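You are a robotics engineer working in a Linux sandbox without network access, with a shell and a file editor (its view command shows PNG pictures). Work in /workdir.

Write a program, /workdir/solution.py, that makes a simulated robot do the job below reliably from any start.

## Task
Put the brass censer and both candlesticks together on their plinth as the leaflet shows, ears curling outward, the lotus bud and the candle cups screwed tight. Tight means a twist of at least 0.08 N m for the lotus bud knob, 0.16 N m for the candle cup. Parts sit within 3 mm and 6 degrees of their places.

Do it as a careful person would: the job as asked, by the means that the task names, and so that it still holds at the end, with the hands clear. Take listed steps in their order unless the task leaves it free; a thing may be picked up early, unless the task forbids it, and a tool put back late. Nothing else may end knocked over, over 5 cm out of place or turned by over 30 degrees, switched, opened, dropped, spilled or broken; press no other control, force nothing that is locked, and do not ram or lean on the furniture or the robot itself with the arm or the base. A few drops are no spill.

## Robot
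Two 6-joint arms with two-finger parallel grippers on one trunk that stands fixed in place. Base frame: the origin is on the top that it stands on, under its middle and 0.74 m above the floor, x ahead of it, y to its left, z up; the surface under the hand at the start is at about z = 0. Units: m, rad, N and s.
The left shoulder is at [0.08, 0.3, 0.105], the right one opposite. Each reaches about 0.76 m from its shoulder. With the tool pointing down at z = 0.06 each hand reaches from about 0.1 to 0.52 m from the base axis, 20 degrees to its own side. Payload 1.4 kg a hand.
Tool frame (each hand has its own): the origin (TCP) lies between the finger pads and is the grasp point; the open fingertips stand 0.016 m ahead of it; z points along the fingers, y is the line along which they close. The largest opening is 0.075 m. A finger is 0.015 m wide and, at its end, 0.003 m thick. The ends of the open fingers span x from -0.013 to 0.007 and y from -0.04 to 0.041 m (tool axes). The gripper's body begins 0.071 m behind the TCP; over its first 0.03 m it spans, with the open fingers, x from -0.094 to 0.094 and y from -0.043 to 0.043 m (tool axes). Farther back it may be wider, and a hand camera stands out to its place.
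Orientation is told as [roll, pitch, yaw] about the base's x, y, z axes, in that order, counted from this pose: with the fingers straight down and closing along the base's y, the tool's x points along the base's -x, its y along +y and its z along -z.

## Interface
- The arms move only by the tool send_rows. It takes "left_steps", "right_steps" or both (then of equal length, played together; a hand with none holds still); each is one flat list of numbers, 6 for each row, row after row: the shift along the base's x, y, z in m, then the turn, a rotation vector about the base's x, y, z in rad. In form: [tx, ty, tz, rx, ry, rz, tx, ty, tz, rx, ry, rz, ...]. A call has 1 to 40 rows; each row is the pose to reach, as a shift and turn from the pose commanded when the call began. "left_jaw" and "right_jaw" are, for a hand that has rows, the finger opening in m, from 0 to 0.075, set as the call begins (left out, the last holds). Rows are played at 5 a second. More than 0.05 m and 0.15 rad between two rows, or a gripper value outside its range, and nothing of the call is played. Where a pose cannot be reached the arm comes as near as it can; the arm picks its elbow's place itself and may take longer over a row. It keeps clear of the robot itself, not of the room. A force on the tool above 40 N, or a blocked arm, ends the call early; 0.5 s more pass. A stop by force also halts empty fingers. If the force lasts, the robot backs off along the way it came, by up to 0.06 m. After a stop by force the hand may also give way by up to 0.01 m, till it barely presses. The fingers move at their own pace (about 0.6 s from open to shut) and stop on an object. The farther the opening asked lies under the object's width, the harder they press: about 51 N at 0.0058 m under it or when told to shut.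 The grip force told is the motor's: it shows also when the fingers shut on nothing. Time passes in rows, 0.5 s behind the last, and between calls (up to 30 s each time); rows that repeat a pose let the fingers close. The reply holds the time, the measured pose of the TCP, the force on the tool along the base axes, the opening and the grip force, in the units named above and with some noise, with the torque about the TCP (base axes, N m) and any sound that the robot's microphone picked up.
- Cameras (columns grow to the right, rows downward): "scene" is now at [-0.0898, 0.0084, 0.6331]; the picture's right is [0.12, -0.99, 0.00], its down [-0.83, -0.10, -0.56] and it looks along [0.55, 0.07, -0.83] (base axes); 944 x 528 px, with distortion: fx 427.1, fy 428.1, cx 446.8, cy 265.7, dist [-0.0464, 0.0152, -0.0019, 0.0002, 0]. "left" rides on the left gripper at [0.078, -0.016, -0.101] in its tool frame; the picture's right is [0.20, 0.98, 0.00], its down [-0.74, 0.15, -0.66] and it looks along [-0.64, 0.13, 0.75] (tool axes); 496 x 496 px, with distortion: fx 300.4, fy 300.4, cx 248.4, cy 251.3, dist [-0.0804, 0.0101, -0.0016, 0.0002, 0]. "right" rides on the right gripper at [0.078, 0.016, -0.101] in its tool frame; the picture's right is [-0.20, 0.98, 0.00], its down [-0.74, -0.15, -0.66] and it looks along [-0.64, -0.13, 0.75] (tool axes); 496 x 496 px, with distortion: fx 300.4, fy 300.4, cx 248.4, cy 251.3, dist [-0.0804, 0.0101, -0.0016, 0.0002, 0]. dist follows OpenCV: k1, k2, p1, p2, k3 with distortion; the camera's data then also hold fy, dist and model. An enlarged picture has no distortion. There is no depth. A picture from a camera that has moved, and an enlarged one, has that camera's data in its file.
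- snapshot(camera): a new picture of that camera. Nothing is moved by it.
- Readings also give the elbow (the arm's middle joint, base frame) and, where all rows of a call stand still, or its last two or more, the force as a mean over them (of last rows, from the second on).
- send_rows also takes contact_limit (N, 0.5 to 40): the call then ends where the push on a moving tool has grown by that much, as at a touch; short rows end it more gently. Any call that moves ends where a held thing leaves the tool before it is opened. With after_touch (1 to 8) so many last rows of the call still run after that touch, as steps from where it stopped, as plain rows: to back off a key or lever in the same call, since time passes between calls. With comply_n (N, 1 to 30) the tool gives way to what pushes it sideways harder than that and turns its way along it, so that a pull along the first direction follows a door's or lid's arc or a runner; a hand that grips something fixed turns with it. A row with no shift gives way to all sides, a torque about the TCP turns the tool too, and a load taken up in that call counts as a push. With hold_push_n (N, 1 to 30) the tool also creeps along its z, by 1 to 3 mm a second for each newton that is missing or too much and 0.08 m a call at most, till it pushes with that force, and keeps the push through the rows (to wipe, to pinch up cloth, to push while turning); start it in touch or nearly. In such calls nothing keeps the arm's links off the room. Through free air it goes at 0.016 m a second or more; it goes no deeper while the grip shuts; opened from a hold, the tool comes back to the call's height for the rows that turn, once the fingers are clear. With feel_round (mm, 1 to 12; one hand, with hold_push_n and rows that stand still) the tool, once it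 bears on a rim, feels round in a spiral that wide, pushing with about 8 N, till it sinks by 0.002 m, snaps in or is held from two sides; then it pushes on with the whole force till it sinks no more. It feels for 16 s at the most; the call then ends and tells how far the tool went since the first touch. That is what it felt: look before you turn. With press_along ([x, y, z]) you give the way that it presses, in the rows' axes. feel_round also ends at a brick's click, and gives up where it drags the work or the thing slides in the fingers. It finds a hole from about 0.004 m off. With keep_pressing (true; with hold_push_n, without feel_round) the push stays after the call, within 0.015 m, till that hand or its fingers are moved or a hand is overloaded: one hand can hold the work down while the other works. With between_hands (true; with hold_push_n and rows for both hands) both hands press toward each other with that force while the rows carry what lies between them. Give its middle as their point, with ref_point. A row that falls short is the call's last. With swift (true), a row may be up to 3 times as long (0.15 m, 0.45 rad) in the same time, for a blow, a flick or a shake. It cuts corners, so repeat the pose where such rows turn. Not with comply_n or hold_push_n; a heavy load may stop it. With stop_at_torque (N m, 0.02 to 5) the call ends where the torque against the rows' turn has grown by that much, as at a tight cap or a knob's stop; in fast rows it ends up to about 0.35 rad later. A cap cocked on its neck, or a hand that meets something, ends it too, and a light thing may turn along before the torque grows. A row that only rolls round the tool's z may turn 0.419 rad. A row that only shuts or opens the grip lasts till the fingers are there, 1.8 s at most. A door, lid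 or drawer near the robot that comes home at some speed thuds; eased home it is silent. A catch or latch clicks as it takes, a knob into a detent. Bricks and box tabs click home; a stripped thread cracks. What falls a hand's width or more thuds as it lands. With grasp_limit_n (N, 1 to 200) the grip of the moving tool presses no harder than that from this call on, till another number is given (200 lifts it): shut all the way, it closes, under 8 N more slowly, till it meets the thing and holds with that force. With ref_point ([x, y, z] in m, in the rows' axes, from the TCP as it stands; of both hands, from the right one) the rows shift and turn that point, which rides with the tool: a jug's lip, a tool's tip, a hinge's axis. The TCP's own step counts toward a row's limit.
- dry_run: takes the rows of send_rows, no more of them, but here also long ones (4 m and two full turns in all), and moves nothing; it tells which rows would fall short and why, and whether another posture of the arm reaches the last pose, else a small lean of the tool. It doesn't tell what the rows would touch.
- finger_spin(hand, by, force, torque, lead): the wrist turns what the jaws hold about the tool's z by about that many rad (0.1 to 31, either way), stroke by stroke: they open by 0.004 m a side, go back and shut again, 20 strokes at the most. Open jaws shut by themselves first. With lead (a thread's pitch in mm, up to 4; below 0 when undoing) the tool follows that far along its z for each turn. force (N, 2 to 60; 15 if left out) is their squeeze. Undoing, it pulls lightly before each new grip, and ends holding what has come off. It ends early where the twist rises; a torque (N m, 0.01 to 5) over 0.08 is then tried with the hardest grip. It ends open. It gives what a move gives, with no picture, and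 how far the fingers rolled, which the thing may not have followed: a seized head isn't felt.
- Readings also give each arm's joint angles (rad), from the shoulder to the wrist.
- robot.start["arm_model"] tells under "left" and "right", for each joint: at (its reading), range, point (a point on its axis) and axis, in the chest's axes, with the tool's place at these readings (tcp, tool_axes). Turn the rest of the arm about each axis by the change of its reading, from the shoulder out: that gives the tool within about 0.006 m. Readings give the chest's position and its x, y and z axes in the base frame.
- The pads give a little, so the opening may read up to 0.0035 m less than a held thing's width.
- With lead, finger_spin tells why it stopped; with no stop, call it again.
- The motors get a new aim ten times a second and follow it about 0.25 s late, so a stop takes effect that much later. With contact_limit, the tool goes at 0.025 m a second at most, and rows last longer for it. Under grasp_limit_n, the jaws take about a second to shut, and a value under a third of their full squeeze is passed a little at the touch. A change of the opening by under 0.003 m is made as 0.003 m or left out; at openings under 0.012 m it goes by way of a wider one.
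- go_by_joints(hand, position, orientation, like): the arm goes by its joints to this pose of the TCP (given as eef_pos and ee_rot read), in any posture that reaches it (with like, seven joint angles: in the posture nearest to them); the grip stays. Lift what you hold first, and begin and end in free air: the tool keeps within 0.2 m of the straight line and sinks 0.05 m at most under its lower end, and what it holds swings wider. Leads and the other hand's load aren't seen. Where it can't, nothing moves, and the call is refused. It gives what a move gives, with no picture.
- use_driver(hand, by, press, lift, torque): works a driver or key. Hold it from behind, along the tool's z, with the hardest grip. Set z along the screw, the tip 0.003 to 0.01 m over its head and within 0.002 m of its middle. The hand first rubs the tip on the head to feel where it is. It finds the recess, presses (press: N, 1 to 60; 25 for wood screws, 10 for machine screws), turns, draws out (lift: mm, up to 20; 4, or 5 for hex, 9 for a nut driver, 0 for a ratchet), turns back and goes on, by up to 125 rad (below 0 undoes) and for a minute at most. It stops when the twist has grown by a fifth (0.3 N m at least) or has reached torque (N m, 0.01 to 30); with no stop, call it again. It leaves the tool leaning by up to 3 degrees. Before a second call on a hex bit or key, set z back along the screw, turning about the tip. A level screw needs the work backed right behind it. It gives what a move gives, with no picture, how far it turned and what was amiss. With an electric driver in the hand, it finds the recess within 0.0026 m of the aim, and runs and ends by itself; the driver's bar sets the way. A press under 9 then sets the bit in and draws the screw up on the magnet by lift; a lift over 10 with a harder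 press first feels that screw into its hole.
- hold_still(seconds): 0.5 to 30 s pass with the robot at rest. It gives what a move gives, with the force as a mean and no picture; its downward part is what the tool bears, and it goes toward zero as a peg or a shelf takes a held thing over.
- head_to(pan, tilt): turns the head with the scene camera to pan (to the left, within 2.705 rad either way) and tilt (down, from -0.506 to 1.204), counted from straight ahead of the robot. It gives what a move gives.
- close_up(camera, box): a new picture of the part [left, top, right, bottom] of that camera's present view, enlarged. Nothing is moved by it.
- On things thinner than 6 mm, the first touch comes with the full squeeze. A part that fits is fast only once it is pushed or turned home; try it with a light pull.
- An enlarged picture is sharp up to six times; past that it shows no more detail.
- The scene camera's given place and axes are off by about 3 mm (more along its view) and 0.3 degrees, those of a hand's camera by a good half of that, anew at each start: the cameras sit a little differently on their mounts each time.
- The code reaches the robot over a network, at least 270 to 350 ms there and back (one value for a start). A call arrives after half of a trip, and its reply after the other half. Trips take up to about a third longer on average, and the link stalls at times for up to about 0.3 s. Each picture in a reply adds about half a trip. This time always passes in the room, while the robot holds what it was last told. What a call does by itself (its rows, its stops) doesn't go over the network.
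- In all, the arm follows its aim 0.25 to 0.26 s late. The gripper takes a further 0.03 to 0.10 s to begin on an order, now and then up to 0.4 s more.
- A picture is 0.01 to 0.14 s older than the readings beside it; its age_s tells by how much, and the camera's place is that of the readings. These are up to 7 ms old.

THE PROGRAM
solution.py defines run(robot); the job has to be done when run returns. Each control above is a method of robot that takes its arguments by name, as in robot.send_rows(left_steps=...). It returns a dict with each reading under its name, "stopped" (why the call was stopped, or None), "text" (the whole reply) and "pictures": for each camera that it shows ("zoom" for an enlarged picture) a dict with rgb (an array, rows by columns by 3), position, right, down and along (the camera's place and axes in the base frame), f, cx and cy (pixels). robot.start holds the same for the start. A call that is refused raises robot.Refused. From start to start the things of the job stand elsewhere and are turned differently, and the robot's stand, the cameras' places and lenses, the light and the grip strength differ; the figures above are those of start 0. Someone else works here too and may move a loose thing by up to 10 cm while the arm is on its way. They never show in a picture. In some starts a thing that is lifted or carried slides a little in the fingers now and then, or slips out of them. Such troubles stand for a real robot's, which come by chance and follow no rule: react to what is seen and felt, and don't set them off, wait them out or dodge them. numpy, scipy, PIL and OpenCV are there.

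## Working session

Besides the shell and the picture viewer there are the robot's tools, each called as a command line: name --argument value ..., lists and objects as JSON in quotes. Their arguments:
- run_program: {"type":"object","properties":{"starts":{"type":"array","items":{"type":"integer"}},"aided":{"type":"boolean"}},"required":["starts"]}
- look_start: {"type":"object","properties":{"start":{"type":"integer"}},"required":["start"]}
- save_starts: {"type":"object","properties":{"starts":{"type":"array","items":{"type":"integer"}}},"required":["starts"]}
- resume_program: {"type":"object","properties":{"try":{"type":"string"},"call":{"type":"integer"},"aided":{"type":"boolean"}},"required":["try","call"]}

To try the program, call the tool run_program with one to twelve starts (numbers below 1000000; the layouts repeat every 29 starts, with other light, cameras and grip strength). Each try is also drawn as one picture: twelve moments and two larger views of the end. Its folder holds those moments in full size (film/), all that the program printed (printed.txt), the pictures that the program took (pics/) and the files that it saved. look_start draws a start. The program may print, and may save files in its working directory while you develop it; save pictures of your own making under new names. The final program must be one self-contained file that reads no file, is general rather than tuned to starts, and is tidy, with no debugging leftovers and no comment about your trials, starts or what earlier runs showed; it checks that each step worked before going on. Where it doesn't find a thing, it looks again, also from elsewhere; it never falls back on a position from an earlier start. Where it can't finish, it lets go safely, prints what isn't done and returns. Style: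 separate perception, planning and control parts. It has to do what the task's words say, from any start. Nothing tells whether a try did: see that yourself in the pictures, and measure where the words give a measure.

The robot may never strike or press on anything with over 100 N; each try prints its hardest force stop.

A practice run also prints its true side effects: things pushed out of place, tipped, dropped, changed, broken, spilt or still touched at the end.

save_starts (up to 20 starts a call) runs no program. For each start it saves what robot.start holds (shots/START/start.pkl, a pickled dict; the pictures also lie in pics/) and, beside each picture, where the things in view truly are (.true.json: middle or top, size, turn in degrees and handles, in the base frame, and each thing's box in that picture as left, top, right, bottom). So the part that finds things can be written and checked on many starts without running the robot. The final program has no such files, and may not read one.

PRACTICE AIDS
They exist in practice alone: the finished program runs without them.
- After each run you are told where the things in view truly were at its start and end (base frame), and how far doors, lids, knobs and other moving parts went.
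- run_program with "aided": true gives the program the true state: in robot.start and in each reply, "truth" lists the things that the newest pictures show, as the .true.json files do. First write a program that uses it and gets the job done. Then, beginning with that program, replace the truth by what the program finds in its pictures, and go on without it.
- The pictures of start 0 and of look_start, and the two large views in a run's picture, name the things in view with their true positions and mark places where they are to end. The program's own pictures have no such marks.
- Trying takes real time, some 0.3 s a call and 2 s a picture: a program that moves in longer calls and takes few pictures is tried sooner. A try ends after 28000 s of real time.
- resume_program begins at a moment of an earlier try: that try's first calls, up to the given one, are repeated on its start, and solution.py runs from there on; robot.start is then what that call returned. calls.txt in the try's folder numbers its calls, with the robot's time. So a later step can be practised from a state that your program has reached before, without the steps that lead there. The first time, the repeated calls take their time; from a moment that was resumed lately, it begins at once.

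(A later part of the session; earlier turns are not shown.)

```bash
cd /workdir && cat src/70_look.py
```

```text
# =============================================================================
# Control: keeping an eye on things
# =============================================================================

class Lookout:
    """Takes pictures and keeps the scene up to date from them.

    puzzles are where brass was seen but no part made out. unseen weighs the places to be searched.
    """

    TOUR = ((0.35, 0.41, 0.23, -0.55, 0.75, -0.3), (0.41, 0.36, 0.24, -0.75, 0.63, 0.65),
            (0.3, 0.33, 0.22, -0.44, 0.78, -0.35), (0.35, 0.29, 0.25, -0.91, 0.78, -0.35),
            (0.36, 0.27, 0.21, -0.48, 0.36, -0.27), (0.37, 0.25, 0.26, -0.35, 0.49, 0.53),
            (0.3, 0.16, 0.22, -0.9, 0.55, 0.24), (0.24, 0.08, 0.21, -0.54, 0.68, -0.71),
            (0.26, 0.06, 0.23, -0.09, 0.73, 0.16), (0.4, 0.02, 0.21, -0.44, 0.52, 0.18),
            (0.42, 0.13, 0.26, 0.23, 0.6, -0.38), (0.36, 0.17, 0.21, 0.1, 0.48, 0.24))
    HEAD_TOUR = (0.4, 0.75), (-0.4, 0.75), (0, 0.6), (0, 0.95)
    HEAD_SEARCH = (0, 1.05), (0.9, 1.0), (-0.9, 1.0)
    LOOKS = 18
    PLACES = np.array([place for place in level_grid((-0.01, 0.64), (-0.81, 0.82), 0.03, 0.03).reshape(-1, 3)
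                       if 0.1 < np.hypot(place[0] - 0.06, abs(place[1]) - 0.3) < 0.6 and norm(place) > 0.1])

    def __init__(self, driver, scene, mover, rng):
        self.driver, self.scene, self.mover, self.rng = driver, scene, mover, rng
        self.puzzles, self.unseen = [], np.ones(len(self.PLACES))

    def blockers(self, without=()):
        bodies = self.scene.things() + self.mover.bodies("left") + self.mover.bodies("right")
        return [body for body in bodies if body not in without]

    # --- Getting to know the robot and the table

    def survey(self):
        """Calibrates the arms and cameras, and finds all things."""
        views = self.calibrate()
        leaflet = find_leaflet(self.driver.rig.landmarks, self.rng)
        self.scene.fixtures += [leaflet] if leaflet else []
        self.search()
        if not self.scene.plinth.part:
            raise Trouble("the plinth is nowhere to be seen")
        self.level(views)
        self.measure_plinth(self.scene.plinth.part)
        self.scene.note_table()

    def calibrate(self):
        """Takes overlapping pictures with all cameras and adjusts the rig to them; returns the views."""
        driver, views = self.driver, []
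        for side, arm in driver.arms.items():
            place = driver.pose(side)[:2, 3]
            driver.swing(side, [arm.backward(tool_pose([*place, *way[:1]], 0, way[1])) for way in ((0.165, 0.15), (0.23, 0.6))])
            driver.relax(side)
            self.mover.travel(side, parked(arm))
        views += [driver.turn_head(*direction) for direction in self.HEAD_TOUR]
        views.append(driver.close_up("scene", np.array([[0.55, 0.25, 0.1], [0.55, -0.25, 0.1]]), 0.05))
        for side, arm in driver.arms.items():
            for x, y, z, heading, tilt, roll in self.TOUR:
                tool = tool_pose([x, y * arm.sign, z], heading * arm.sign, tilt) @ turn(2, roll * arm.sign)
                self.mover.travel(side, arm.backward(tool))
                views.append(driver.snapshot(side))
            self.mover.travel(side, parked(arm))
        fitting = driver.rig.calibrate(views)
        log("cal", fitting)  #D
        if np.median(fitting) < 15:
            raise Trouble("the pictures show too little to calibrate the arms")
        return views

    def level(self, views):
        """Lays the calibrated frame's z = 0 on the table, as the standing parts show it from several sides."""
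        points, spreads, masks = [], [], [past_fingers(view) for view in views]
        for part in [part for part in self.scene.loose if lean_of(part.pose) < DEG]:
            seeing = [view for view, mask in zip(views, masks) if view.inside(pixels := view.pixels(part.box)).all()
                      and mask[tuple(pixels.astype(int).T[::-1])].all()]
            seeing = [views[0]] + sorted(seeing, key=lambda view: -view.scale_at(part.middle))[:4]
            probe = Body(part.shape, part.pose, spread(4, 4, 5, 0.3, 0.3, 3))
            fit_bodies([probe], seeing, self.scene.things([part]), reach=6 * MM)
            if probe.support > SURE - 0.1:
                points.append(probe.pose[:3, 3])
                spreads.append(np.hypot(probe.doubt[2, 2] ** 0.5, 0.4 * MM))
        change = table_plane(np.reshape(points, (-1, 3)), np.array(spreads))
        log("level", mm(difference(change, np.eye(4))), "rest", (apply(change, np.reshape(points, (-1, 3)))[:, 2] / MM).round(1), (np.array(spreads) / MM).round(1))  #D
        self.driver.rig.move_frame(change)
        eye = self.driver.wide_view("scene").eye
        for body in self.scene.things():
            height, ray = body.pose[2, 3] * (lean_of(body.pose) > DEG), apply(change, body.pose[:3, 3]) - eye
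            body.pose = make_pose(body.pose[:3, :3], eye + ray * (height - eye[2]) / ray[2])

    def measure_plinth(self, plinth):
        self.face(plinth.middle, 150)
        views = [self.driver.close_up("scene", apply(plinth.pose, [[x, 0, PLINTH_TOP]]), 0.085) for x in (-0.125, 0, 0.125)]
        plinth.pose, plinth.doubt = standing(*plinth.pose[:2, 3], 0, yaw_of(plinth.pose)), spread(5, 5, 0.15, 0.03, 0.03, 2)
        self.fit([plinth], [view for view in views if view], [self.scene.plinth.part], 9 * MM, "plinth")
        plinth.pose = standing(*plinth.pose[:2, 3], 0, yaw_of(plinth.pose))

    # --- Finding things

    def search(self):
        """Looks until all is found: from the head, and then with an arm posed to show what was hidden."""
        boards = [body for body in self.scene.fixtures if body.shape.look == "paper"]
        self.unseen[:] = ~hidden(self.driver.wide_view("scene").eye, self.PLACES, boards)
        for side in SIDES:
            self.mover.park(side)
        for attempt in range(self.LOOKS):
            if self.scene.plinth.part and not self.scene.missing():
                break
            if attempt < len(self.HEAD_SEARCH):
                self.scan(self.driver.turn_head(*self.HEAD_SEARCH[attempt]))
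            elif attempt == len(self.HEAD_SEARCH):
                self.check_seats()
            else:
                with contextlib.suppress(Trouble):
                    self.look_from_elsewhere()

    def look_from_elsewhere(self):
        driver, lookouts = self.driver, {}
        for side, arm in driver.arms.items():
            own = (self.PLACES[:, 1] * arm.sign > -0.05) & (self.unseen > 0.02 * self.unseen.max())
            if own.any():
                lookouts[side] = best_lookout(arm, driver.wide_view(side), driver.rig.mounts[side],
                                              driver.wide_view("scene").eye, self.PLACES[own], self.unseen[own],
                                              self.scene, self.rng)
        side = max(lookouts, key=lambda side: lookouts[side][0])
        log("  lookout", side, round(lookouts[side][0], 1), "of", self.unseen.sum().round(1), lookouts[side][2].round(2))  #D
        self.mover.park(OTHER[side])
        self.mover.travel(side, lookouts[side][1], WIDE_OPEN)
        self.review(side, lookouts[side][2], 200)

    def review(self, side, point, border=130):
        """Looks around a point from the head and from a hand. Returns whether anything has changed."""
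        view = self.face(point, border) or self.driver.snapshot("scene")
        return self.scan(view) | self.scan(self.driver.snapshot(side))

    def scan(self, view):
        """Forgets the parts that a wide view shows to be gone, and notes new ones. Returns whether there were any."""
        scene = self.scene
        if not scene.plinth.part:
            scene.plinth.part = find_plinth(view, self.blockers())
        before = [part for part in scene.things() if part.shape.holds]
        shares = dict(zip(before, brass_shown(view, before, self.blockers(before))))
        log("  scan", view.camera, [(p.shape.name[-4:], round(float(a), 2), round(float(b), 2), round(float(c), 2)) for p, (a, b, c) in shares.items() if a > 0.3 and b < 0.75])  #D
        keep("scan", view, bodies=[(b.shape.name, b.pose) for b in scene.things()], qs=dict(self.driver.q))  #D
        for part, (shown, _, bare) in shares.items():
            if shown > 0.35 and bare > 0.5 and (view.camera == "scene" or well_seen(view, part.middle[None], [])[0]):
                scene.forget(part)
        if scene.missing():
            self.unseen[well_seen(view, self.PLACES, self.blockers(scene.things()))] *= 0.15
            self.unseen[well_seen(view, self.PLACES, self.blockers())] *= 0.3
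        tried = [] if scene.missing() else list(self.puzzles)
        while blobs := [(place, radius) for place, radius in brass_blobs(view, self.blockers())
                        if all(norm(place - other) > 0.012 for other in tried)]:
            tried.append(blobs[0][0])
            part = self.examine(view.camera, *blobs[0])
            if not part:
                self.note_puzzle(blobs[0][0])
                continue
            scene.loose.append(part)
            scene.fixtures += post_under(part)
            if scene.shortage(part.shape) < 0:
                twins = [twin for twin in scene.loose if twin.shape is part.shape]
                unseen = [twin for twin in twins if twin in shares and shares[twin][0] <= 0.35]
                for twin in unseen or [min(twins, key=lambda twin: twin.support)]:
                    scene.forget(twin)
        return set(before) != {part for part in scene.things() if part.shape.holds}

    def note_puzzle(self, place):
        if all(norm(place - other) > 0.02 for other in self.puzzles):
            self.unseen[norm(self.PLACES - place) < 0.04] += 3
        self.puzzles.append(place)

    def examine(self, camera, place, radius):
        """The part that a patch of brass is: standing as usual, or else a missing one that has fallen."""
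        view, known, plinth = self.driver.close_up(camera, place[None], radius + 0.035), self.blockers(), self.scene.plinth.part
        if view is None:
            return None
        part = identify(view, place, radius, [(shape, rest) for shape in PARTS for rest in usual_rests(shape)], known)
        if not part and self.scene.table is not None:
            on_plinth = plinth.shape.distance(apply(inverse(plinth.pose), place[None]))[0] < 0.01
            part = identify(view, place, radius, [(shape, shift(z=height) @ rest) for shape in self.scene.missing()
                                                  for rest in shape.rests for height in (0, PLINTH_TOP)[:1 + on_plinth]], known)
        log("  blob", camera, place.round(3), round(radius, 3), part and (part.shape.name, part.pose[:3, 3].round(4), round(part.support, 2), round(lean_of(part.pose) / DEG)))  #D
        keep("blob", view, place=place, radius=radius, bodies=[(b.shape.name, b.pose) for b in self.scene.things()], qs=dict(self.driver.q), post=[(part.shape.name, part.pose)] if part else [])  #D
        return part

    def check_plinth(self):
        """Finds the plinth anew; if it has been moved, all that is on it goes along."""
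        known = self.scene.plinth.part
        found = find_plinth(self.face(known.middle, 150) or self.driver.snapshot("scene"), self.blockers([known]))
        if found:
            offset = inverse(known.pose) @ found.pose
            found.pose = found.pose @ turn(2, np.pi * (offset[0, 0] < 0))
            self.measure_plinth(found)
            if found.support > LIKELY and norm(difference(found.pose, known.pose) * [1, 1, 0, 0, 0, 0.15]) > 3 * MM:
                self.scene.carry(self.scene.plinth, found.pose @ inverse(known.pose))

    def check_seats(self):
        """Looks whether missing parts are in or on their seats."""
        for seat in self.scene.seats if self.scene.table is not None else ():
            if not seat.part and seat.base.part and self.scene.shortage(seat.shape) > 0:
                heights = {0.0, seat.thread, min(seat.entry, 0.02)}
                parts = [Body(seat.shape, seat.raised(height), spread(3, 3, 1.5, 4, 4, 4)) for height in heights]
                views = self.zooms(np.concatenate([part.box for part in parts]))
                for part in parts:
                    self.fit([part], views, tag="seat")
                part = max(parts, key=lambda part: part.support)
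                if part.support > SURE and brass_shown(views[0], [part], [])[0][1] > 0.7:
                    self.settle(seat, part)

    def settle(self, seat, part):
        """Notes a part as seated if it is, and else as loose."""
        self.scene.forget(part)
        self.scene.fill(seat if seat.base and seat.takes(part) else Seat(part.shape), part)

    # --- Measuring things

    def face(self, point, border=70):
        """Turns the head to a point unless that is well in view; returns the new view, if any."""
        view = self.driver.wide_view("scene")
        if view.inside(view.pixels(point), border):
            return None
        way = point - view.eye
        return self.driver.turn_head(np.arctan2(way[1], way[0]), min(1.2, np.arctan2(-way[2], norm(way[:2]))))

    def zooms(self, points, border=0.009):
        """Enlarged pictures of points, from the head and from each hand that has them before its camera."""
        middle = points.mean(0)
        self.face(middle)
        cameras = [side for side in SIDES if norm(self.driver.pose(side)[:3, 3] - middle) < 0.6]
        views = [self.driver.close_up(camera, points, border) for camera in ["scene", *cameras]]
        return [view for view in views if view]

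    def watch(self, seat, part, side, tools):
        """Poses the idle arm to show a part at its seat from the side, clear of the other at all its tool poses."""
        driver, idle, arm = self.driver, OTHER[side], self.driver.arms[side]
        busy = [robot_bodies(side, arm.frames(q, arm.true_links), driver.width(side))
                for q in [*arm.solve(np.array(tools)), driver.q[side]] if np.isfinite(q).all()]
        guide, members = self.guide(seat)
        posture = best_watch(driver.arms[idle], driver.wide_view(idle), driver.rig.mounts[idle], driver.width(idle),
                             [part, guide], self.scene.things([seat.part, *members]),
                             apply(tools[0], driver.rig.mounts[side][:3, 3]), busy, self.scene.floor(), self.rng)
        log("  watch", idle, None if posture is None else (driver.arms[idle].forward(posture)[:3, 3] - seat.pose[:3, 3]).round(2))  #D
        if posture is not None:
            with contextlib.suppress(Trouble):
                self.mover.travel(idle, posture)

    def fit(self, bodies, views, without=(), reach=4 * MM, tag=""):
        prior = [(b.shape if b.shape.name == "stack" else b.shape.name, b.pose, b.doubt) for b in bodies]  #D
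        fitted = fit_bodies(bodies, views, self.blockers([*bodies, *without]), reach)
        log_fit(self, tag, bodies, views, fitted, prior, without, reach)  #D
        return fitted

    def locate(self, part):
        """Measures a loose part, and with it the hand that is about to take it."""
        upright = lean_of(part.pose) < 1.5 * DEG and abs(part.pose[2, 3]) < 3 * MM
        tilt = 0.2 if upright else 2 if part.shape is EAR else 5
        views, centre, fits = self.zooms(part.box), shift(*apply(part.pose, part.shape.centre)), []
        for yaw in 0, -7, 7, -14, 14, -21, 21:
            probe = Body(part.shape, centre @ turn(2, yaw * DEG) @ inverse(centre) @ part.pose,
                         spread(3, 3, 0.5 if upright else 1.2, tilt, tilt, 4))
            fitted = self.fit([probe], views, [part], 9 * MM, "locate")
            fits.append((probe.support + 0.02 * (not yaw), probe.pose, fitted))
            if probe.support > SURE + 0.1 or (upright and not part.shape.period):
                break
        part.support, part.pose, views = max(fits, key=lambda fit: fit[0])
        if part.support < LIKELY:
            self.scene.forget(part)
            raise Trouble(f"the {part.shape.name} is not where it was")
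        self.driver.adopt(views)

    def guide(self, seat):
        """What a seat is on, as one body with its origin at the seat's mouth, and the parts that this is made of."""
        on_plinth = seat.base is self.scene.plinth
        parts = [seat.base.part] if on_plinth else [p for p in self.scene.stack(seat.base) if p is not seat.part]
        guide = merged(parts, seat.raised(seat.entry))
        guide.doubt = spread(0.6, 0.6, 0.15, 0.03, 0.03, 0.15) if on_plinth else spread(1, 1, 0.2, 0.1, 0.1, 1)
        return guide, parts

    def around(self, seat):
        """Points around the mouth of a seat; on the plinth they take in an end of it."""
        length, width = {STAND: (0.175, 0.05), FOOT: (0.05, 0.05)}.get(seat.shape, (0.03, 0.03))
        return apply(seat.raised(seat.entry - 0.02), [(x, y, 0) for x in (-length, length) for y in (-width, width)])

    def sight_grip(self, seat, border):
        """Finds the gripped part in new pictures: as before, unless they clearly show it to have slid or swung."""
        grip = self.scene.grip
        part, tool = grip.part, self.driver.pose(grip.side)
        part.pose = tool @ grip.pose
        views = self.zooms(np.r_[part.box, self.around(seat)] if seat else part.box, border)
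        self.mover.check(grip.side)
        guide, members = self.guide(seat) if seat else (None, [])
        cover = Cover(part.shape, views, self.blockers([part]))

        def sight(body):
            bodies = [body] + ([copy.copy(guide)] if seat else [])
            return Sighting(bodies, self.fit(bodies, views, [part] + members, tag="grip"), cover, part.pose)

        first = sight(as_before(grip, tool))
        if first.sure:
            return first, False
        best = max(map(sight, as_slid(grip, tool, cover)), key=lambda sighting: sighting.merit * sighting.clear)
        slid = best.clear and best.merit > first.merit + 0.1 * first.outline + 2
        log("   doubt", [(round(s.outline), round(float(s.brass), 2), round(float(s.astray), 2)) for s in (first, best)], slid, round(best.moved / MM, 1))  #D
        return (best if slid else first), slid

    def measure_grip(self, seat=None):
        """Measures how the gripped part sits in the hand, and with it the seat that it is near.

        Away from a seat, pictures that show nothing clear leave it as it was.
        """
        grip = self.scene.grip
        for border in 0.009, 0.035, 0.009:
            sighting, slid = self.sight_grip(seat, border)
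            near = sighting.moved < 5 * MM
            if sighting.clear or (seat and sighting.possible):
                self.driver.adopt(sighting.views)
                grip.part.pose = sighting.part.pose
                grip.pose = inverse(self.driver.pose(grip.side)) @ grip.part.pose
                self.driver.load_point[grip.side] = apply(grip.pose, grip.part.shape.centre)
                if slid or sighting.outline > grip.anchored_by:
                    grip.anchor, grip.anchored_by = (grip.pose, sighting.outline) if near else (None, 0)
                for guide in sighting.guides:
                    self.note_guide(seat, guide)
            if sighting.possible and near:
                return
        if seat and not sighting.possible:
            raise Trouble(f"the {grip.part.shape.name} cannot be made out in the hand")

    def block_hangs(self, grip):
        """Whether the tenon of a lifted ear is seen to be still in wood."""
        tenon = Body(TENON, self.driver.pose(grip.side) @ grip.pose)
        hands = [body for body in self.blockers() if body.shape.look == "robot"]
        shares = np.array([brass_shown(view, [tenon], hands)[0] for view in self.zooms(tenon.box)])
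        log("  tenon", shares.round(2).tolist())  #D
        return shares[:, 0] @ shares[:, 2] > 0.6 * max(shares[:, 0].sum(), 0.3)

    def sight_offered(self, side):
        """The gripped part as the other hand sees it."""
        part = self.scene.grip.part
        probe = Body(part.shape, part.pose, spread(1.5, 1.5, 1.5, 0.5, 0.5, 0.5))
        view = self.driver.close_up(side, part.box, 0.009)
        views = self.fit([probe], [view] if view else [], [part], 6 * MM, "offered")
        if probe.support < LIKELY:
            raise Trouble(f"the {side} hand does not see the {part.shape.name}")
        self.driver.adopt(views)
        return probe

    def note_guide(self, seat, guide):
        """Shifts and turns what a seat is on to where it was seen."""
        if guide.support < LIKELY - 0.15:
            raise Trouble(f"the {seat.base.shape.name} is not where it was")
        mouth = seat.raised(seat.entry)
        self.scene.carry(seat.base, standing(*guide.pose[:2, 3], mouth[2, 3], yaw_of(guide.pose)) @ inverse(mouth))

    def inspect(self, seat):
        """Measures how a part sits in its seat: as it should, unless another pose fits the pictures clearly better."""
        part = seat.part
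        guide, members = self.guide(seat)
        views = self.zooms(np.r_[part.box, self.around(seat)])
        tilt = 0.2 if seat.base is self.scene.plinth else 1.0
        tries = []
        for doubt in spread(1, 1, 1.5 if seat.twist else 0.3, tilt, tilt, 2), spread(2, 2, 2, 2, 2, 3):
            bodies = [Body(part.shape, part.pose, doubt), copy.copy(guide)]
            tries.append((bodies, self.fit(bodies, views, [part] + members, tag="inspect")))
        (probe, guide), views = max(tries, key=lambda fit: fit[0][0].support + 0.04 * (fit is tries[0]))
        if probe.support < LIKELY + 0.03:
            self.scene.forget(part)
            raise Trouble(f"the {part.shape.name} is not seen in its seat")
        self.note_guide(seat, guide)
        self.driver.adopt(views)
        part.pose = probe.pose
        log("  SEAT", part.shape.name, (np.array(seat.error(part)) / [MM, MM, DEG]).round(1), round(lean_of(part.pose) / DEG, 1))  #D
        self.settle(seat, part)
        if not seat.part:
            raise Trouble(f"the {part.shape.name} does not sit right")
```

```bash
cd /workdir && cat src/10_arm.py src/23_scene.py src/80_job.py
```

```text
# =============================================================================
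# Models: the arms
# =============================================================================

JOINT_RANGE = np.array([[-2.583, 3.019], [-1.536, 2.059], [0.035, 3.054],
                        [-1.536, 1.536], [0.035, 3.107], [-2.059, 2.059]])
UPPER_ARM, FOREARM, FOREARM_RISE, WRIST, HAND, HAND_OFFSET = 0.264, 0.245, 0.06, 0.0739, 0.1663, 0.044
SHOULDER_HEIGHT, SHOULDER_OFFSET = 0.1051, 0.02
JOINT_AXES = (2, 1, 1, 1, 0, 2)
JOINT_STIFFNESS = np.array([80.0, 80.0, 80.0, 10.0, 10.0, 10.0])
GRAVITY = 9.81
LINK_MASSES = ((1, 1.47, (0, 0, 0.13)), (2, 0.98, (-0.04, 0, 0.12)), (3, 0.47, (0, 0, 0.04)),
               (4, 0.40, (0, 0, 0.02)), (5, 0.70, (0.01, 0, 0.08)))


class Arm:
    """Kinematics of one arm: as its motors tell it, and with its calibrated errors.

    The errors are a small shift and turn before each joint and at the tool,
    then each joint's give under load, then each joint's backlash.
    """

    ERROR_MEAN = np.r_[np.zeros(4), -0.9, np.zeros(37), [0, 0.04, 0.07, 0.21, 0.35, 0.3],
                       [0.14, 0.1, 0.1, 0.15, 0.12, 0.1]] * DEG

    def __init__(self, side):
        self.side = side
        self.sign = 1 if side == "left" else -1
        self.base = np.array([0.06, 0.3 * self.sign, SHOULDER_HEIGHT])
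        self.links = [shift(*self.base), shift(SHOULDER_OFFSET), shift(z=UPPER_ARM),
                      shift(-FOREARM_RISE, 0, FOREARM), shift(z=WRIST), shift(), shift(HAND_OFFSET, 0, HAND)]
        self.senses = np.array([-self.sign, 1, 1, 1, -self.sign, -self.sign])
        self.zeros = np.array([0, 0, 0, 0, np.pi / 2, 0])
        self.set_errors(self.ERROR_MEAN)

    @staticmethod
    def error_spread():
        links = np.tile(np.r_[[0.7 * MM] * 3, [0.25 * DEG] * 3], (7, 1))
        links[0] = [6 * MM] * 3 + [0.7 * DEG] * 3
        links[6] = [2 * MM] * 3 + [0.7 * DEG] * 3
        for joint, axis in enumerate(JOINT_AXES):
            links[joint, 3 + axis] = 1.5 * DEG
        return np.r_[links.ravel(), np.array([1e-3, 0.02, 0.04, 0.1, 0.15, 0.1]) * DEG, [0.04 * DEG] * 6]

    def set_errors(self, errors):
        self.errors = np.array(errors)
        self.true_links = [link @ nudge(np.eye(4), step)
                           for link, step in zip(self.links, self.errors[:42].reshape(7, 6))]

    def frames(self, q, links=None):
        """Each joint's frame after its turn, then the tool's; q may be n x 6."""
        links = links or self.links
        angles = (np.asarray(q) - self.zeros) * self.senses
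        frames, pose = [], np.eye(4)
        for joint, axis in enumerate(JOINT_AXES):
            pose = pose @ links[joint] @ turn(axis, angles[..., joint])
            frames.append(pose)
        return frames + [pose @ links[6]]

    def forward(self, q):
        return self.frames(q)[6]

    def backward(self, pose):
        """Joint angles for one pose or many; NaN where the arm is too short."""
        wrist = apply(pose, [-HAND_OFFSET, 0, -HAND]) - self.base
        heading = np.arctan2(wrist[..., 1], wrist[..., 0])
        local = turn(2, -heading) @ pose
        pitch = np.arctan2(local[..., 0, 2], local[..., 2, 2]) % (2 * np.pi)
        sway = np.arcsin(np.clip(-local[..., 1, 2], -1, 1))
        rest = turn(0, -sway) @ turn(1, -pitch) @ local
        out = norm(wrist[..., :2]) - SHOULDER_OFFSET - WRIST * np.sin(pitch)
        up = wrist[..., 2] - WRIST * np.cos(pitch)
        forearm = np.hypot(FOREARM, FOREARM_RISE)
        cosine = (out ** 2 + up ** 2 - UPPER_ARM ** 2 - forearm ** 2) / (2 * UPPER_ARM * forearm)
        bend = np.where(abs(cosine) < 0.985, np.arccos(np.clip(cosine, -1, 1)), np.nan)
        shoulder = np.arctan2(out, up) - np.arctan2(forearm * np.sin(bend), UPPER_ARM + forearm * cosine)
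        elbow = bend + np.arctan2(FOREARM_RISE, FOREARM)
        roll = np.arctan2(rest[..., 1, 0], rest[..., 0, 0])
        return np.stack([heading, shoulder, elbow, pitch - shoulder - elbow, sway, roll], -1) * self.senses + self.zeros

    @staticmethod
    def margin(q):
        """How far joint angles are from a joint's end, and the wrist from the first axis; negative if out of reach."""
        leans = np.cumsum(q[..., 1:4], -1)
        outreach = SHOULDER_OFFSET + np.sin(leans) @ [UPPER_ARM, FOREARM, WRIST] - FOREARM_RISE * np.cos(leans[..., 1])
        to_ends = np.minimum(q - JOINT_RANGE[:, 0], JOINT_RANGE[:, 1] - q).min(-1)
        return np.nan_to_num(np.minimum(to_ends, 5 * (outreach - 0.03)), nan=-1)

    def joint_lines(self, frames):
        axes = np.stack([f[..., :3, a] * s for f, a, s in zip(frames, JOINT_AXES, self.senses)], -2)
        return axes, np.stack([f[..., :3, 3] for f in frames[:6]], -2)

    def jacobian(self, q, point=None):
        """Step of the tool (or of a point on it) for each joint's turn, 6 x 6."""
        frames = self.frames(q)
        axes, origins = self.joint_lines(frames)
        point = frames[6][:3, 3] if point is None else point
        return np.r_[np.cross(axes, point - origins).T, axes.T]

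    def lead(self, q, point, force, moment=0.0):
        """How far each motor's aim has to lead it, to exert a force at a point in the tool's frame."""
        frames = self.frames(q)
        axes, origins = self.joint_lines(frames)
        levers = apply(frames[6], point)[..., None, :] - origins
        moments = np.cross(levers, np.asarray(force)[..., None, :]) + moment
        return (moments * axes).sum(-1) / JOINT_STIFFNESS

    def load_terms(self, q, lag, payload):
        """Gravity's torque on each joint, and the side of its backlash that it rests on."""
        frames = self.frames(q)
        axes, origins = self.joint_lines(frames)
        torque = np.zeros(np.shape(q))
        for link, mass, middle in LINK_MASSES + ((6, payload, (0, 0, 0)),):
            lever = apply(frames[link], middle)[..., None, :] - origins
            moments = GRAVITY * np.expand_dims(mass, -1) * np.cross(lever, axes)[..., 2]
            torque[..., :link + 1] += moments[..., :link + 1]
        rest = np.tanh(torque / 0.06)
        rest[..., 0] = lag
        return torque, rest

    def true_frames(self, q, lag=0.0, payload=0.0):
        """Frames with the errors. lag (-1 to 1) is where the first joint lies in its backlash."""
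        torque, rest = self.load_terms(q, lag, payload)
        return self.frames(q + self.errors[42:48] * torque + self.errors[48:] * rest, self.true_links)

    def true_pose(self, q, lag=0.0, payload=0.0):
        return self.true_frames(q, lag, payload)[6]

    def solve(self, pose, lag=0.0, payload=0.0, rounds=4):
        """Motor angles that truly bring the tool to one pose or many; NaN if none do."""
        q = goal = self.backward(pose)
        for _ in range(rounds):
            q = q + wrap(goal - self.backward(self.true_pose(q, lag, payload)))
        return q

    def error_jacobian(self, q, lag, point):
        """Step of a point on the tool for each of the error terms."""
        frames = self.true_frames(q, lag)
        columns = []
        for parent, link in zip([np.eye(4)] + frames[:6], self.true_links):
            frame = parent @ link
            axes = parent[:3, :3].T
            columns += [np.c_[axes, np.zeros((3, 3))], np.c_[np.cross(axes, point - frame[:3, 3]), axes]]
        by_joint = self.jacobian(q, point).T
        columns += [by_joint * term[:, None] for term in self.load_terms(q, lag, 0.0)]
        return np.vstack(columns).T


# =============================================================================
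# Models: the state of the work
# =============================================================================

class Body:
    """A shape at a pose, with the covariance of that pose; for a body in a hand, of its pose in that hand."""

    hand, times_taken = None, 0

    def __init__(self, shape, pose, doubt=None):
        self.shape, self.pose, self.doubt = shape, pose, doubt
        self.shown = self.support = self.evidence = 0.0
        self.borne_out = np.zeros(0)

    @property
    def middle(self):
        return apply(self.pose, self.shape.middle)

    @property
    def box(self):
        return apply(self.pose, self.shape.box)


class Seat:
    """A place for a part: on the part in a base seat, or with no base on the table.

    entry is how far the part goes into or onto its base, the last of it by a thread, if any.
    twist (N m) is how tight it is screwed.
    """

    def __init__(self, shape, base=None, offset=np.eye(4), entry=0.0, thread=0.0, twist=0.0):
        self.shape, self.base, self.offset, self.entry = shape, base, offset, entry
        self.thread, self.twist = thread, twist
        self.part, self.tight = None, False

    @property
    def pose(self):
        return self.raised(0.0)

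    def raised(self, height):
        return (self.base.part.pose if self.base else np.eye(4)) @ shift(z=height) @ self.offset

    @property
    def play(self):
        """How far off a part may be and still go in."""
        return 1.4 * MM if self.base and self.base.shape is PLINTH else 0.8 * MM

    @property
    def done(self):
        return self.part is not None and (self.tight or not self.twist)

    def rests_on(self, other):
        return self is other or (self.base is not None and self.base.rests_on(other))

    def error(self, part):
        """How far a part is from this seat: sideways, in height, and in angle."""
        local = inverse(self.pose) @ part.pose
        period = self.shape.period
        yaw = abs((yaw_of(local) + period / 2) % period - period / 2) if period else 0.0
        return norm(local[:2, 3]), local[2, 3], max(lean_of(local), yaw)

    def takes(self, part):
        """Whether a part sits here; a screwed one may still be at the start of its thread."""
        aside, height, angle = self.error(part)
        upright = lean_of(part.pose) < (2.2 if self.base.shape is PLINTH else 5) * DEG
        return aside < 5 * MM and -3 * MM < height < 2.2 * MM + self.thread and angle < 6 * DEG and upright


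def leaflet_steps(plinth):
    """The seats of the finished set, in the steps that the leaflet shows."""
    feet = [Seat(FOOT, plinth, shift(sign * RING_OFFSET, 0, PLINTH_TOP), 5 * MM) for sign in (-1, 1)]
    stand = Seat(STAND, plinth, shift(z=PLINTH_TOP), 5 * MM)
    bowl = Seat(BOWL, stand, shift(z=45 * MM), 10 * MM)
    lid = Seat(LID, bowl, shift(z=68 * MM), 7 * MM)
    knob = Seat(KNOB, lid, shift(z=35 * MM), 8 * MM, 6.2 * MM, 0.08)
    ears = [Seat(EAR, bowl, turn(2, side) @ shift(SOCKET_OFFSET, 0, 29.5 * MM), 22 * MM) for side in (0, np.pi)]
    on_rods = [[Seat(shape, foot, shift(z=height * MM), FOOT.high[2] - height * MM, *screw) for foot in feet]
               for shape, height, *screw in ((STEM, 35.7), (PAN, 85.7), (NECK, 101.7), (CUP, 139.7, 4.2 * MM, 0.16))]
    return [[stand], feet, [bowl], [lid], [knob], ears] + on_rods


class Grip:
    """A part in one hand: the hold that it is gripped by, and its pose in the tool's frame.

    anchor is that pose as it was best measured since the part last slid, and anchored_by how well.
    """

    anchor, anchored_by = None, 0

    def __init__(self, side, part, hold, pose):
        self.side, self.part, self.hold, self.pose = side, part, hold, pose

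    @property
    def bite(self):
        """How far the part reaches in between the pads."""
        x, y, z = apply(self.pose, self.part.shape.clusters[0][2]).T
        inward = np.min([FINGER_END - z, 7 * MM - x, x + 7 * MM + 0.8 * (FINGER_END - z)], 0)
        return inward[abs(y) > self.hold.width / 2 - 2.5 * MM].max(initial=0.0)


class Scene:
    """What is known of the things on the table."""

    def __init__(self):
        self.plinth = Seat(PLINTH)
        self.steps = leaflet_steps(self.plinth)
        self.seats = sum(self.steps, [])
        self.loose, self.fixtures, self.grip = [], [], None
        self.table = None

    def note_table(self):
        """Takes the area between the things found and the robot's stand as sure to be table."""
        points = [body.middle[:2] for body in self.things()] + [(0, 0.3), (0, -0.3)]
        self.table = ConvexHull(points).equations

    def parts(self):
        """All parts that are known, wherever they are."""
        return self.loose + [seat.part for seat in self.seats if seat.part] + ([self.grip.part] if self.grip else [])

    def things(self, without=()):
        """Everything known that stands on the table."""
        bodies = self.loose + self.fixtures + [seat.part for seat in [self.plinth] + self.seats if seat.part]
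        return [body for body in bodies if body not in without]

    def shortage(self, shape):
        return sum(seat.shape is shape for seat in self.seats) - sum(part.shape is shape for part in self.parts())

    def missing(self):
        return [shape for shape in PARTS if self.shortage(shape) > 0]

    def floor(self):
        """How high a hand has to stay for parts whose places are not known."""
        return max((shape.high[2] for shape in self.missing()), default=0.0)

    def pending(self):
        """The unfinished seats of the first unfinished step."""
        steps = ([seat for seat in step if not seat.done] for step in self.steps)
        return next((step for step in steps if step), [])

    def stack(self, base):
        """The parts in a seat and on top of it."""
        return [seat.part for seat in [self.plinth] + self.seats if seat.part and seat.rests_on(base)]

    def carry(self, seat, change):
        """Moves a seat's part by a change in the base frame, with the censer or candlestick that it belongs to."""
        root = seat
        while root.base not in (None, self.plinth):
            root = root.base
        for part in self.stack(root):
            part.pose = nudge(part.pose, difference(change @ part.pose, part.pose))

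    def fill(self, seat, part):
        """Notes that a part sits in a seat."""
        self.forget(part)
        if seat.base is None:
            self.loose.append(part)
            return
        local = inverse(seat.pose) @ part.pose
        play = local[:2, 3] * (seat.base is self.plinth)
        seat.part, part.pose = part, seat.pose @ standing(*play, max(local[2, 3], 0) * (seat.twist > 0), yaw_of(local))

    def forget(self, part):
        """Notes that a part, and all that sat on it, is no longer where it was."""
        self.loose = [body for body in self.loose if body is not part]
        if self.grip and self.grip.part is part:
            self.grip = None
        for base in [seat for seat in self.seats if seat.part is part]:
            for seat in self.seats:
                if seat.rests_on(base):
                    seat.part = None


# =============================================================================
# The job
# =============================================================================

class Job:
    """Works through the leaflet's steps, always from what the scene is seen to be."""

    TRIES_FOR_A_STEP = 24
    TRIES_WITH_A_GRIP = 7

    def __init__(self, robot):
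        rng = np.random.default_rng(0)
        self.driver, self.scene = Driver(robot), Scene()
        self.mover = Mover(self.driver, self.scene, rng)
        self.lookout = Lookout(self.driver, self.scene, self.mover, rng)
        self.planner = Planner(self.driver.arms, self.scene, rng)
        self.hands = Hands(self.driver, self.scene, self.mover, self.lookout, self.planner)
        self.move, self.sought = None, []

    def assemble(self):
        tries, troubles = collections.Counter(), 0
        while seats := self.scene.pending() or self.final_check():
            tries[seats[0].shape] += 1
            try:
                if troubles:
                    self.recover(troubles)
                self.advance(seats)
                troubles = 0
            except (Trouble, np.linalg.LinAlgError) as trouble:
                log("TROUBLE", trouble)  #D
                troubles += 1
                if tries[seats[0].shape] > self.TRIES_FOR_A_STEP:
                    raise Trouble(str(trouble)) from trouble
            if tries[seats[0].shape] > 2 * self.TRIES_FOR_A_STEP:
                raise Trouble(f"the {seats[0].shape.name} cannot be brought to its seat")
            checkpoint(self)  #D

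    def advance(self, seats):
        """Does the next piece of work toward finishing the seats of one step."""
        if self.scene.grip:
            return self.deliver(self.scene.grip, self.move)
        missing = self.scene.missing()
        if missing and (missing != self.sought or seats[0].shape in missing):
            self.lookout.search()
            self.sought = self.scene.missing()
            if self.scene.pending() != seats:
                return None
        for seat in seats:
            if seat.part:
                return self.hands.tighten(seat)
        self.move = self.planner.next_move(seats)
        log("MOVE", self.move.part.shape.name, self.move.part.pose[:3, 3].round(3), self.move.grasp.side, self.move.part.shape.holds.index(self.move.grasp.hold), round(np.arccos(-self.move.grasp.pose[2, 2]) / DEG), round(self.move.grasp.cost, 1), self.move.seat and (bool(self.move.seat.base), self.move.seat.pose[:3, 3].round(3)))  #D
        return self.hands.take(self.move)

    def deliver(self, grip, move):
        """Brings the gripped part to its seat, by way of the other hand if need be; else sets it down."""
        move.tries += 1
        arm, seat = self.driver.arms[grip.side], move.seat
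        if seat and (seat.base is None or seat.base.part) and move.tries <= self.TRIES_WITH_A_GRIP:
            if spin := self.planner.target(seat).spin_for(arm, grip):
                return self.hands.put(seat, *spin)
            if handover := self.planner.handover(grip, seat):
                log("HANDOVER", round(handover.cost, 1), grip.part.shape.holds.index(handover.taking.hold), handover.tool[:3, 3].round(3))  #D
                return self.hands.hand_over(handover)
        return self.set_down(grip)

    def set_down(self, grip):
        seat = self.planner.place_to_rest(grip)
        log("SET DOWN", seat.pose[:3, 3].round(3))  #D
        self.hands.put(seat, *self.planner.target(seat).spin_for(self.driver.arms[grip.side], grip))

    def recover(self, troubles):
        """Gets the hands clear after trouble; if it lasts, looks at everything anew."""
        self.hands.get_clear()
        if troubles > 1:
            if not self.scene.grip:
                for side in SIDES:
                    self.mover.rise(side)
                    self.mover.park(side)
            self.lookout.check_plinth()
            for direction in self.lookout.HEAD_SEARCH:
                self.lookout.scan(self.driver.turn_head(*direction))

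    def final_check(self):
        """Parks the arms and looks the set over. Returns the seats that need more work."""
        with contextlib.suppress(Trouble):
            self.hands.get_clear()
            for side in SIDES:
                self.mover.park(side)
            self.lookout.scan(self.lookout.face(self.scene.plinth.part.middle, 150) or self.driver.snapshot("scene"))
        return self.scene.pending()

    def let_go(self):
        """Leaves whatever is held on the table, and parks the arms."""
        with contextlib.suppress(Trouble):
            self.hands.get_clear()
        for _ in range(3):
            with contextlib.suppress(Trouble):
                if self.scene.grip:
                    self.set_down(self.scene.grip)
        for side in SIDES:
            with contextlib.suppress(Trouble):
                self.hands.get_clear()
                self.mover.park(side)

    def undone(self):
        return [f"{seat.shape.name} not {'tight' if seat.part else 'in place'}" for seat in self.scene.seats if not seat.done]


def run(robot):
    robot = Recorder(robot)  #D
    job = Job(robot)
    try:
        job.lookout.survey()
        after_survey(job)  #D
        job.assemble()
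        print("The censer and both candlesticks are assembled on the plinth.")
    except Trouble as trouble:
        job.let_go()
        print(f"Stopped: {trouble}. Not done: {', '.join(job.undone())}.")
    log("END", job.undone(), "cpu", time.process_time())  #D
```

```bash
cd /workdir && cat src/60_drive.py
```

```text
# =============================================================================
# Control: talking to the robot
# =============================================================================

def line_between(start, end, speed):
    """Poses along a straight way, about speed (m) apart; the last step is a short one."""
    step = difference(end, start)
    count = int(max(norm(step[:3]) / speed, norm(step[3:]) / min(6 * speed, 0.1))) + 1
    shares = np.r_[(np.arange(count) + 0.6) / count, 1.0]
    return np.array([nudge(start, share * step) for share in shares])


def step_sizes(poses):
    """Length and angle of each step in a row of poses."""
    spins = Rotation.from_matrix(poses[1:, :3, :3] @ np.swapaxes(poses[:-1, :3, :3], 1, 2))
    return norm(np.diff(poses[:, :3, 3], axis=0)), spins.magnitude()


class Driver:
    """Keeps the robot's readings and commands, moves its hands, and takes its pictures.

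    A hand's payload is what its motors' aims are set to bear, in kg; a negative one presses down.
    Its trim is added to the aims, and its correction to the calibrated pose; both are learnt on the spot.
    """

    BACKLASH = 0.0026
    FRICTION = np.array([3, 4, 4, 4, 3, 3]) * 1e-3
    FRESH_DOUBT, DRIFT = spread(1.1, 1.1, 1.1, 0.2, 0.2, 0.2), spread(0.4, 0.4, 0.4, 0.06, 0.06, 0.06)

    def __init__(self, robot):
        self.robot = robot
        self.rig = Rig(robot.start)
        self.arms = self.rig.arms
        self.readings = robot.start
        self.q = {side: self.read_angles(side) for side in SIDES}
        self.command = dict(self.q)
        self.lag = dict.fromkeys(SIDES, 0.0)
        self.payload = dict.fromkeys(SIDES, 0.0)
        self.load_point = {side: np.zeros(3) for side in SIDES}
        self.trim, self.trim_doubt, self.correction, self.doubt = {}, {}, {}, {}
        for side in SIDES:
            self.start_afresh(side)
        self.lenses = dict(robot.start["pictures"])

    def start_afresh(self, side):
        self.trim[side], self.trim_doubt[side] = np.zeros(6), 1.0
        self.correction[side], self.doubt[side] = np.eye(4), self.FRESH_DOUBT

    def adopt(self, views):
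        """Corrects the hands' poses by their cameras' fitted ones."""
        for view in views:
            if view.camera != "scene":
                self.correction[view.camera] = view.pose @ inverse(self.rig.camera_pose(view, self.payload[view.camera]))
                self.doubt[view.camera] = view.doubt

    def read_angles(self, side):
        spin = Rotation.from_euler("xyz", self.readings[side + "_ee_rot"]).as_matrix()
        q = self.arms[side].backward(make_pose(spin, self.readings[side + "_eef_pos"]) @ FINGERS_DOWN)
        told = np.delete(self.readings[side + "_joint angles"], 2)
        return q if (abs(q - told) < 0.05).all() else told

    def frames(self, side):
        """Where the arm's joints and its tool truly are."""
        return self.correction[side] @ self.arms[side].true_frames(self.q[side], self.lag[side], self.payload[side])

    def pose(self, side):
        return self.frames(side)[6]

    def width(self, side):
        return self.readings[side + "_width"]

    def call(self, name, passed=None, **arguments):
        try:
            reply = getattr(self.robot, name)(**arguments)
        except self.robot.Refused as refusal:
            raise Trouble(f"the robot refused {name}: {refusal}") from refusal
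        if "left_eef_pos" in reply:
            self.readings = reply
            for side in SIDES:
                self.note_angles(side, self.read_angles(side), (passed or {}).get(side, []))
        return reply

    def note_angles(self, side, q, passed=()):
        """Keeps new motor angles, and follows the first joint through its backlash."""
        turns = [angle for angle in passed if abs(angle - q[0]) > 0.02]
        for step in np.diff([self.q[side][0], *turns, q[0]]):
            self.lag[side] = float(np.clip(self.lag[side] - step / self.BACKLASH, -1, 1))
        self.q[side] = q

    def play(self, side, path, jaw=None, **options):
        """Plays rows of motor aims. Returns why they were stopped, if they were."""
        arm, corners = self.arms[side], np.r_[[self.command[side]], path]
        lengths, angles = step_sizes(arm.forward(corners))
        counts = np.maximum(lengths / 0.044, angles / 0.138).astype(int) + 1
        path = np.concatenate([np.linspace(a, b, n + 1)[1:] for a, b, n in zip(corners, corners[1:], counts)])
        if jaw is not None:
            options[side + "_jaw"] = float(jaw)
        for rows in np.array_split(path, range(40, len(path), 40)):
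            origin = arm.forward(self.command[side])
            options[side + "_steps"] = np.ravel([difference(pose, origin) for pose in arm.forward(rows)]).tolist()
            reply = self.call("send_rows", {side: rows[:, 0]}, **options)
            self.command[side] = rows[-1]
            stopped = reply["stopped"] or ("out of reach" if "out of reach" in reply["text"] else None)
            if stopped:
                self.relax(side)
                return stopped
        return None

    def relax(self, side):
        """Sets the robot's command, and the one kept here, to where the arm is."""
        self.payload[side], self.trim[side] = max(self.payload[side], 0.0), np.zeros(6)
        limits = JOINT_RANGE + [0.01, -0.01]
        self.command[side] = np.clip(self.q[side] + self.bearing(side, self.q[side]), *limits.T)
        pose = self.arms[side].forward(self.command[side])
        angles = Rotation.from_matrix((pose @ FINGERS_DOWN)[:3, :3]).as_euler("xyz")
        with contextlib.suppress(Trouble):
            self.call("go_by_joints", hand=side, position=pose[:3, 3].tolist(), orientation=angles.tolist(),
                      like=np.insert(self.command[side], 2, 0).tolist())

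    def bearing(self, side, q, payload=None):
        """The lead of the motors' aims that bears a payload."""
        payload = self.payload[side] if payload is None else payload
        return self.arms[side].lead(q, self.load_point[side], np.multiply.outer(payload, GRAVITY * UP))

    def swing(self, side, waypoints, speed=0.035, jaw=None):
        """Takes the arm along a polyline of joint angles, easing in and out."""
        corners = np.r_[[self.q[side]], np.reshape(waypoints, (-1, 6))]
        dense = np.concatenate([np.linspace(a, b, 12, endpoint=False) for a, b in zip(corners, corners[1:])]
                               + [corners[-1:]])
        lengths, angles = step_sizes(self.arms[side].forward(dense))
        cost = np.r_[0, np.cumsum(np.maximum(lengths / speed, angles / 0.125) + 1e-9)]
        ramp = 0.35 * np.arange(1.0, np.ceil(cost[-1]) + 3)
        pace = np.minimum(1, np.minimum(ramp, ramp[::-1]))
        q = np.array([np.interp(np.cumsum(pace) / pace.sum() * cost[-1], cost, column) for column in dense.T]).T
        self.start_afresh(side)
        return self.play(side, q + self.bearing(side, q), jaw)

    def trace(self, side, poses, payloads=None, learn=False, **options):
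        """Takes the tool through true poses, making up for load, friction and backlash.

        With learn, the miss at the end goes into a running mean that trims later moves.
        """
        arm = self.arms[side]
        payloads = np.broadcast_to(self.payload[side] if payloads is None else payloads, len(poses))
        last, *q = arm.solve(inverse(self.correction[side]) @ np.r_[[self.pose(side)], poses], 0.0,
                             np.r_[self.payload[side], payloads])
        if (arm.margin(np.array(q)) < -0.03).any():
            raise Trouble(f"the {side} arm cannot follow its way")
        senses = [np.zeros(6)]
        for angles in q:
            moved = np.clip(np.nan_to_num(angles - last) / 0.002, -1, 1)
            senses.append(np.clip(senses[-1] + 2 * moved * (abs(moved) > 0.4), -1, 1))
            last = np.where(abs(moved) <= 0.4, last, angles)
        senses, q = np.array(senses[1:]), np.array(q)
        q[:, 0] += arm.errors[48] * (senses[:, 0] - self.lag[side] * (1 - abs(senses[:, 0])))
        self.trim_doubt[side] += 0.06 + 5 * abs(payloads[-1] - self.payload[side])
        self.payload[side] = float(payloads[-1])
        self.doubt[side] = self.doubt[side] + self.DRIFT * min(1, 0.3 + 30 * norm(poses[-1, :3, 3] - self.pose(side)[:3, 3]))
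        stopped = self.play(side, q + self.bearing(side, q, payloads) + self.trim[side] + senses * self.FRICTION,
                            **options)
        if learn and not stopped:
            self.trim_doubt[side] /= 1 + self.trim_doubt[side]
            self.trim[side] = self.trim[side] + self.trim_doubt[side] * (q[-1] - self.q[side])
        return stopped

    def glide(self, side, pose, speed=0.012, learn=True, payload=None, late=False, **options):
        """Takes the tool straight to a true pose, by speed (m) a row at most.

        A new payload is taken up in the first rows, or with late in the last ones.
        """
        poses, old = line_between(self.pose(side), pose, speed), self.payload[side]
        ramp = (len(poses) - 2, len(poses)) if late else (0, min(3, len(poses)))
        payloads = np.interp(np.arange(len(poses)) + 1, ramp, (old, old if payload is None else payload))
        return self.trace(side, poses, payloads, learn, **options)

    def can_reach(self, side, poses):
        """Whether the robot itself finds that it can take the tool through true poses."""
        arm = self.arms[side]
        q = arm.solve(np.array(poses))
        if (arm.margin(q) < 0).any():
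            return False
        rows = [difference(pose, arm.forward(self.command[side])) for pose in arm.forward(q + self.bearing(side, q))]
        return "fall short" not in self.call("dry_run", **{side + "_steps": np.ravel(rows).tolist()})["text"]

    def set_jaw(self, side, width):
        return self.play(side, np.tile(self.command[side], (4, 1)), width)

    def turn_head(self, pan, tilt):
        self.call("head_to", pan=float(pan), tilt=float(tilt))
        return self.snapshot("scene")

    def snapshot(self, camera):
        self.lenses[camera] = self.call("snapshot", camera=camera)["pictures"][camera]
        return self.view_of(self.lenses[camera], camera)

    def view_of(self, picture, camera):
        view = self.rig.view(picture, camera, self.lag.get(camera, 0.0), self.payload.get(camera, 0.0))
        if camera != "scene":
            self.note_angles(camera, view.q)
            view.pose, view.doubt = self.correction[camera] @ view.pose, self.doubt[camera]
        return view

    def wide_view(self, camera):
        """The camera's lens at its present pose, to work out what it would show."""
        view = self.rig.view(self.lenses[camera], camera)
        if camera != "scene":
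            view.pose = self.pose(camera) @ self.rig.mounts[camera]
        return view

    def close_up(self, camera, points, border=0.012):
        """An enlarged picture of points with a border (m) around them; None if they are out of view."""
        wide = self.wide_view(camera)
        pixels = wide.pixels(points)
        pixels = pixels[wide.inside(pixels, -40)]
        if not len(pixels):
            return None
        pad = border * wide.scale_at(np.mean(points, 0))
        low, high = pixels.min(0) - pad, pixels.max(0) + pad
        half = np.minimum(np.maximum((high - low) / 2, wide.size.min() / 12), wide.size / 2)
        middle = np.clip((low + high) / 2, half, wide.size - half)
        box = np.round(np.r_[middle - half, middle + half]).astype(int).tolist()
        return self.view_of(self.call("close_up", camera=camera, box=box)["pictures"]["zoom"], camera)


class Mover:
    """Takes the arms through free air."""

    def __init__(self, driver, scene, rng):
        self.driver, self.scene, self.rng = driver, scene, rng

    def grip(self, side):
        return self.scene.grip if self.scene.grip and self.scene.grip.side == side else None

    def bodies(self, side):
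        """An arm as it stands, with the part in its hand."""
        frames, grip = self.driver.frames(side), self.grip(side)
        if grip:
            grip.part.pose = frames[6] @ grip.pose
        return robot_bodies(side, frames, self.driver.width(side)) + ([grip.part] if grip else [])

    def obstacles(self, side):
        return self.scene.things() + self.bodies(OTHER[side])

    def gaps(self, side, q):
        return clearance(self.driver.arms[side], q, self.driver.width(side), self.obstacles(side), self.grip(side))

    def backed_off(self, side, tool):
        """A pose back along the fingers from a tool pose, as far as the joints and the things around allow."""
        arm, shares = self.driver.arms[side], np.array([1, 0.75, 0.5, 0.25, 0])
        ways = tool @ np.array([shift(z=-share * BACK_OFF) for share in shares])
        q = arm.solve(ways)
        roomy = (arm.margin(q) > JOINT_MARGIN) & (self.gaps(side, np.nan_to_num(q)) > 0)
        return ways[np.argmax(4 * (arm.margin(q) > 0) + 2 * (shares >= 0.5) + roomy)]

    def route(self, side, goal, jaw=0.0):
        """Postures, close together, along a clear way to a goal."""
        start = self.driver.q[side]
        if np.isnan(goal).any():
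            raise Trouble(f"the {side} arm does not reach there")
        corners = Router(self.driver.arms[side], start, goal, max(jaw, self.driver.width(side)), self.obstacles(side),
                         self.grip(side), self.scene.floor()).route(self.rng)
        if corners is None:
            self.back_out(side)
            raise Trouble(f"the {side} arm has no clear way")
        return np.concatenate([np.linspace(a, b, 11)[1:] for a, b in zip([start, *corners], corners)])

    def follow(self, side, route, jaw=None):
        grip = self.grip(side)
        self.check(side, self.driver.swing(side, route, 0.028 if grip else 0.038, jaw))

    def check(self, side, stopped=None):
        """Raises Trouble if the gripped part has left its hand, or an arm's move was stopped."""
        grip, let_slip = self.scene.grip, self.grip(side) and "left the tool" in str(stopped)
        if let_slip or (grip and self.driver.width(grip.side) < 0.35 * grip.hold.width):
            self.scene.forget(grip.part)
            self.driver.payload[grip.side] = 0.0
            raise Trouble(f"the {grip.part.shape.name} slipped out of the fingers")
        if stopped:
            raise Trouble(f"the {side} arm was stopped: {stopped}")

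    def back_out(self, side):
        """Frees an arm that stands too close to something, by a short way up and back."""
        q = self.driver.q[side][None]
        postures = waypoints_near(self.driver.arms[side], q, 60, self.rng)
        if self.gaps(side, q)[0] < LEAST_GAP / 2 and len(postures):
            gaps = sum(share * self.gaps(side, q + share * (postures - q)) for share in (0.25, 0.5, 1))
            self.follow(side, postures[gaps.argmax()])

    def travel(self, side, goal, jaw=None):
        if abs(self.driver.q[side] - goal).max() > 0.03:
            self.follow(side, self.route(side, goal, jaw or 0.0), jaw)

    def rise(self, side):
        """Takes a hand up above all parts by a short way."""
        arm, q = self.driver.arms[side], self.driver.q[side]
        if self.driver.pose(side)[2, 3] > 0.21:
            return
        postures = waypoints_between(arm, np.array([q, q]), 200, 0.7, self.rng)
        postures = postures[(arm.forward(postures)[:, 2, 3] > 0.22) & (self.gaps(side, postures) > 0.02)]
        if len(postures):
            self.travel(side, postures[norm((postures - q) * JOINT_WEIGHTS).argmin()])

    def park(self, side):
        if self.scene.missing():
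            self.rise(side)
        self.travel(side, parked(self.driver.arms[side]))
```

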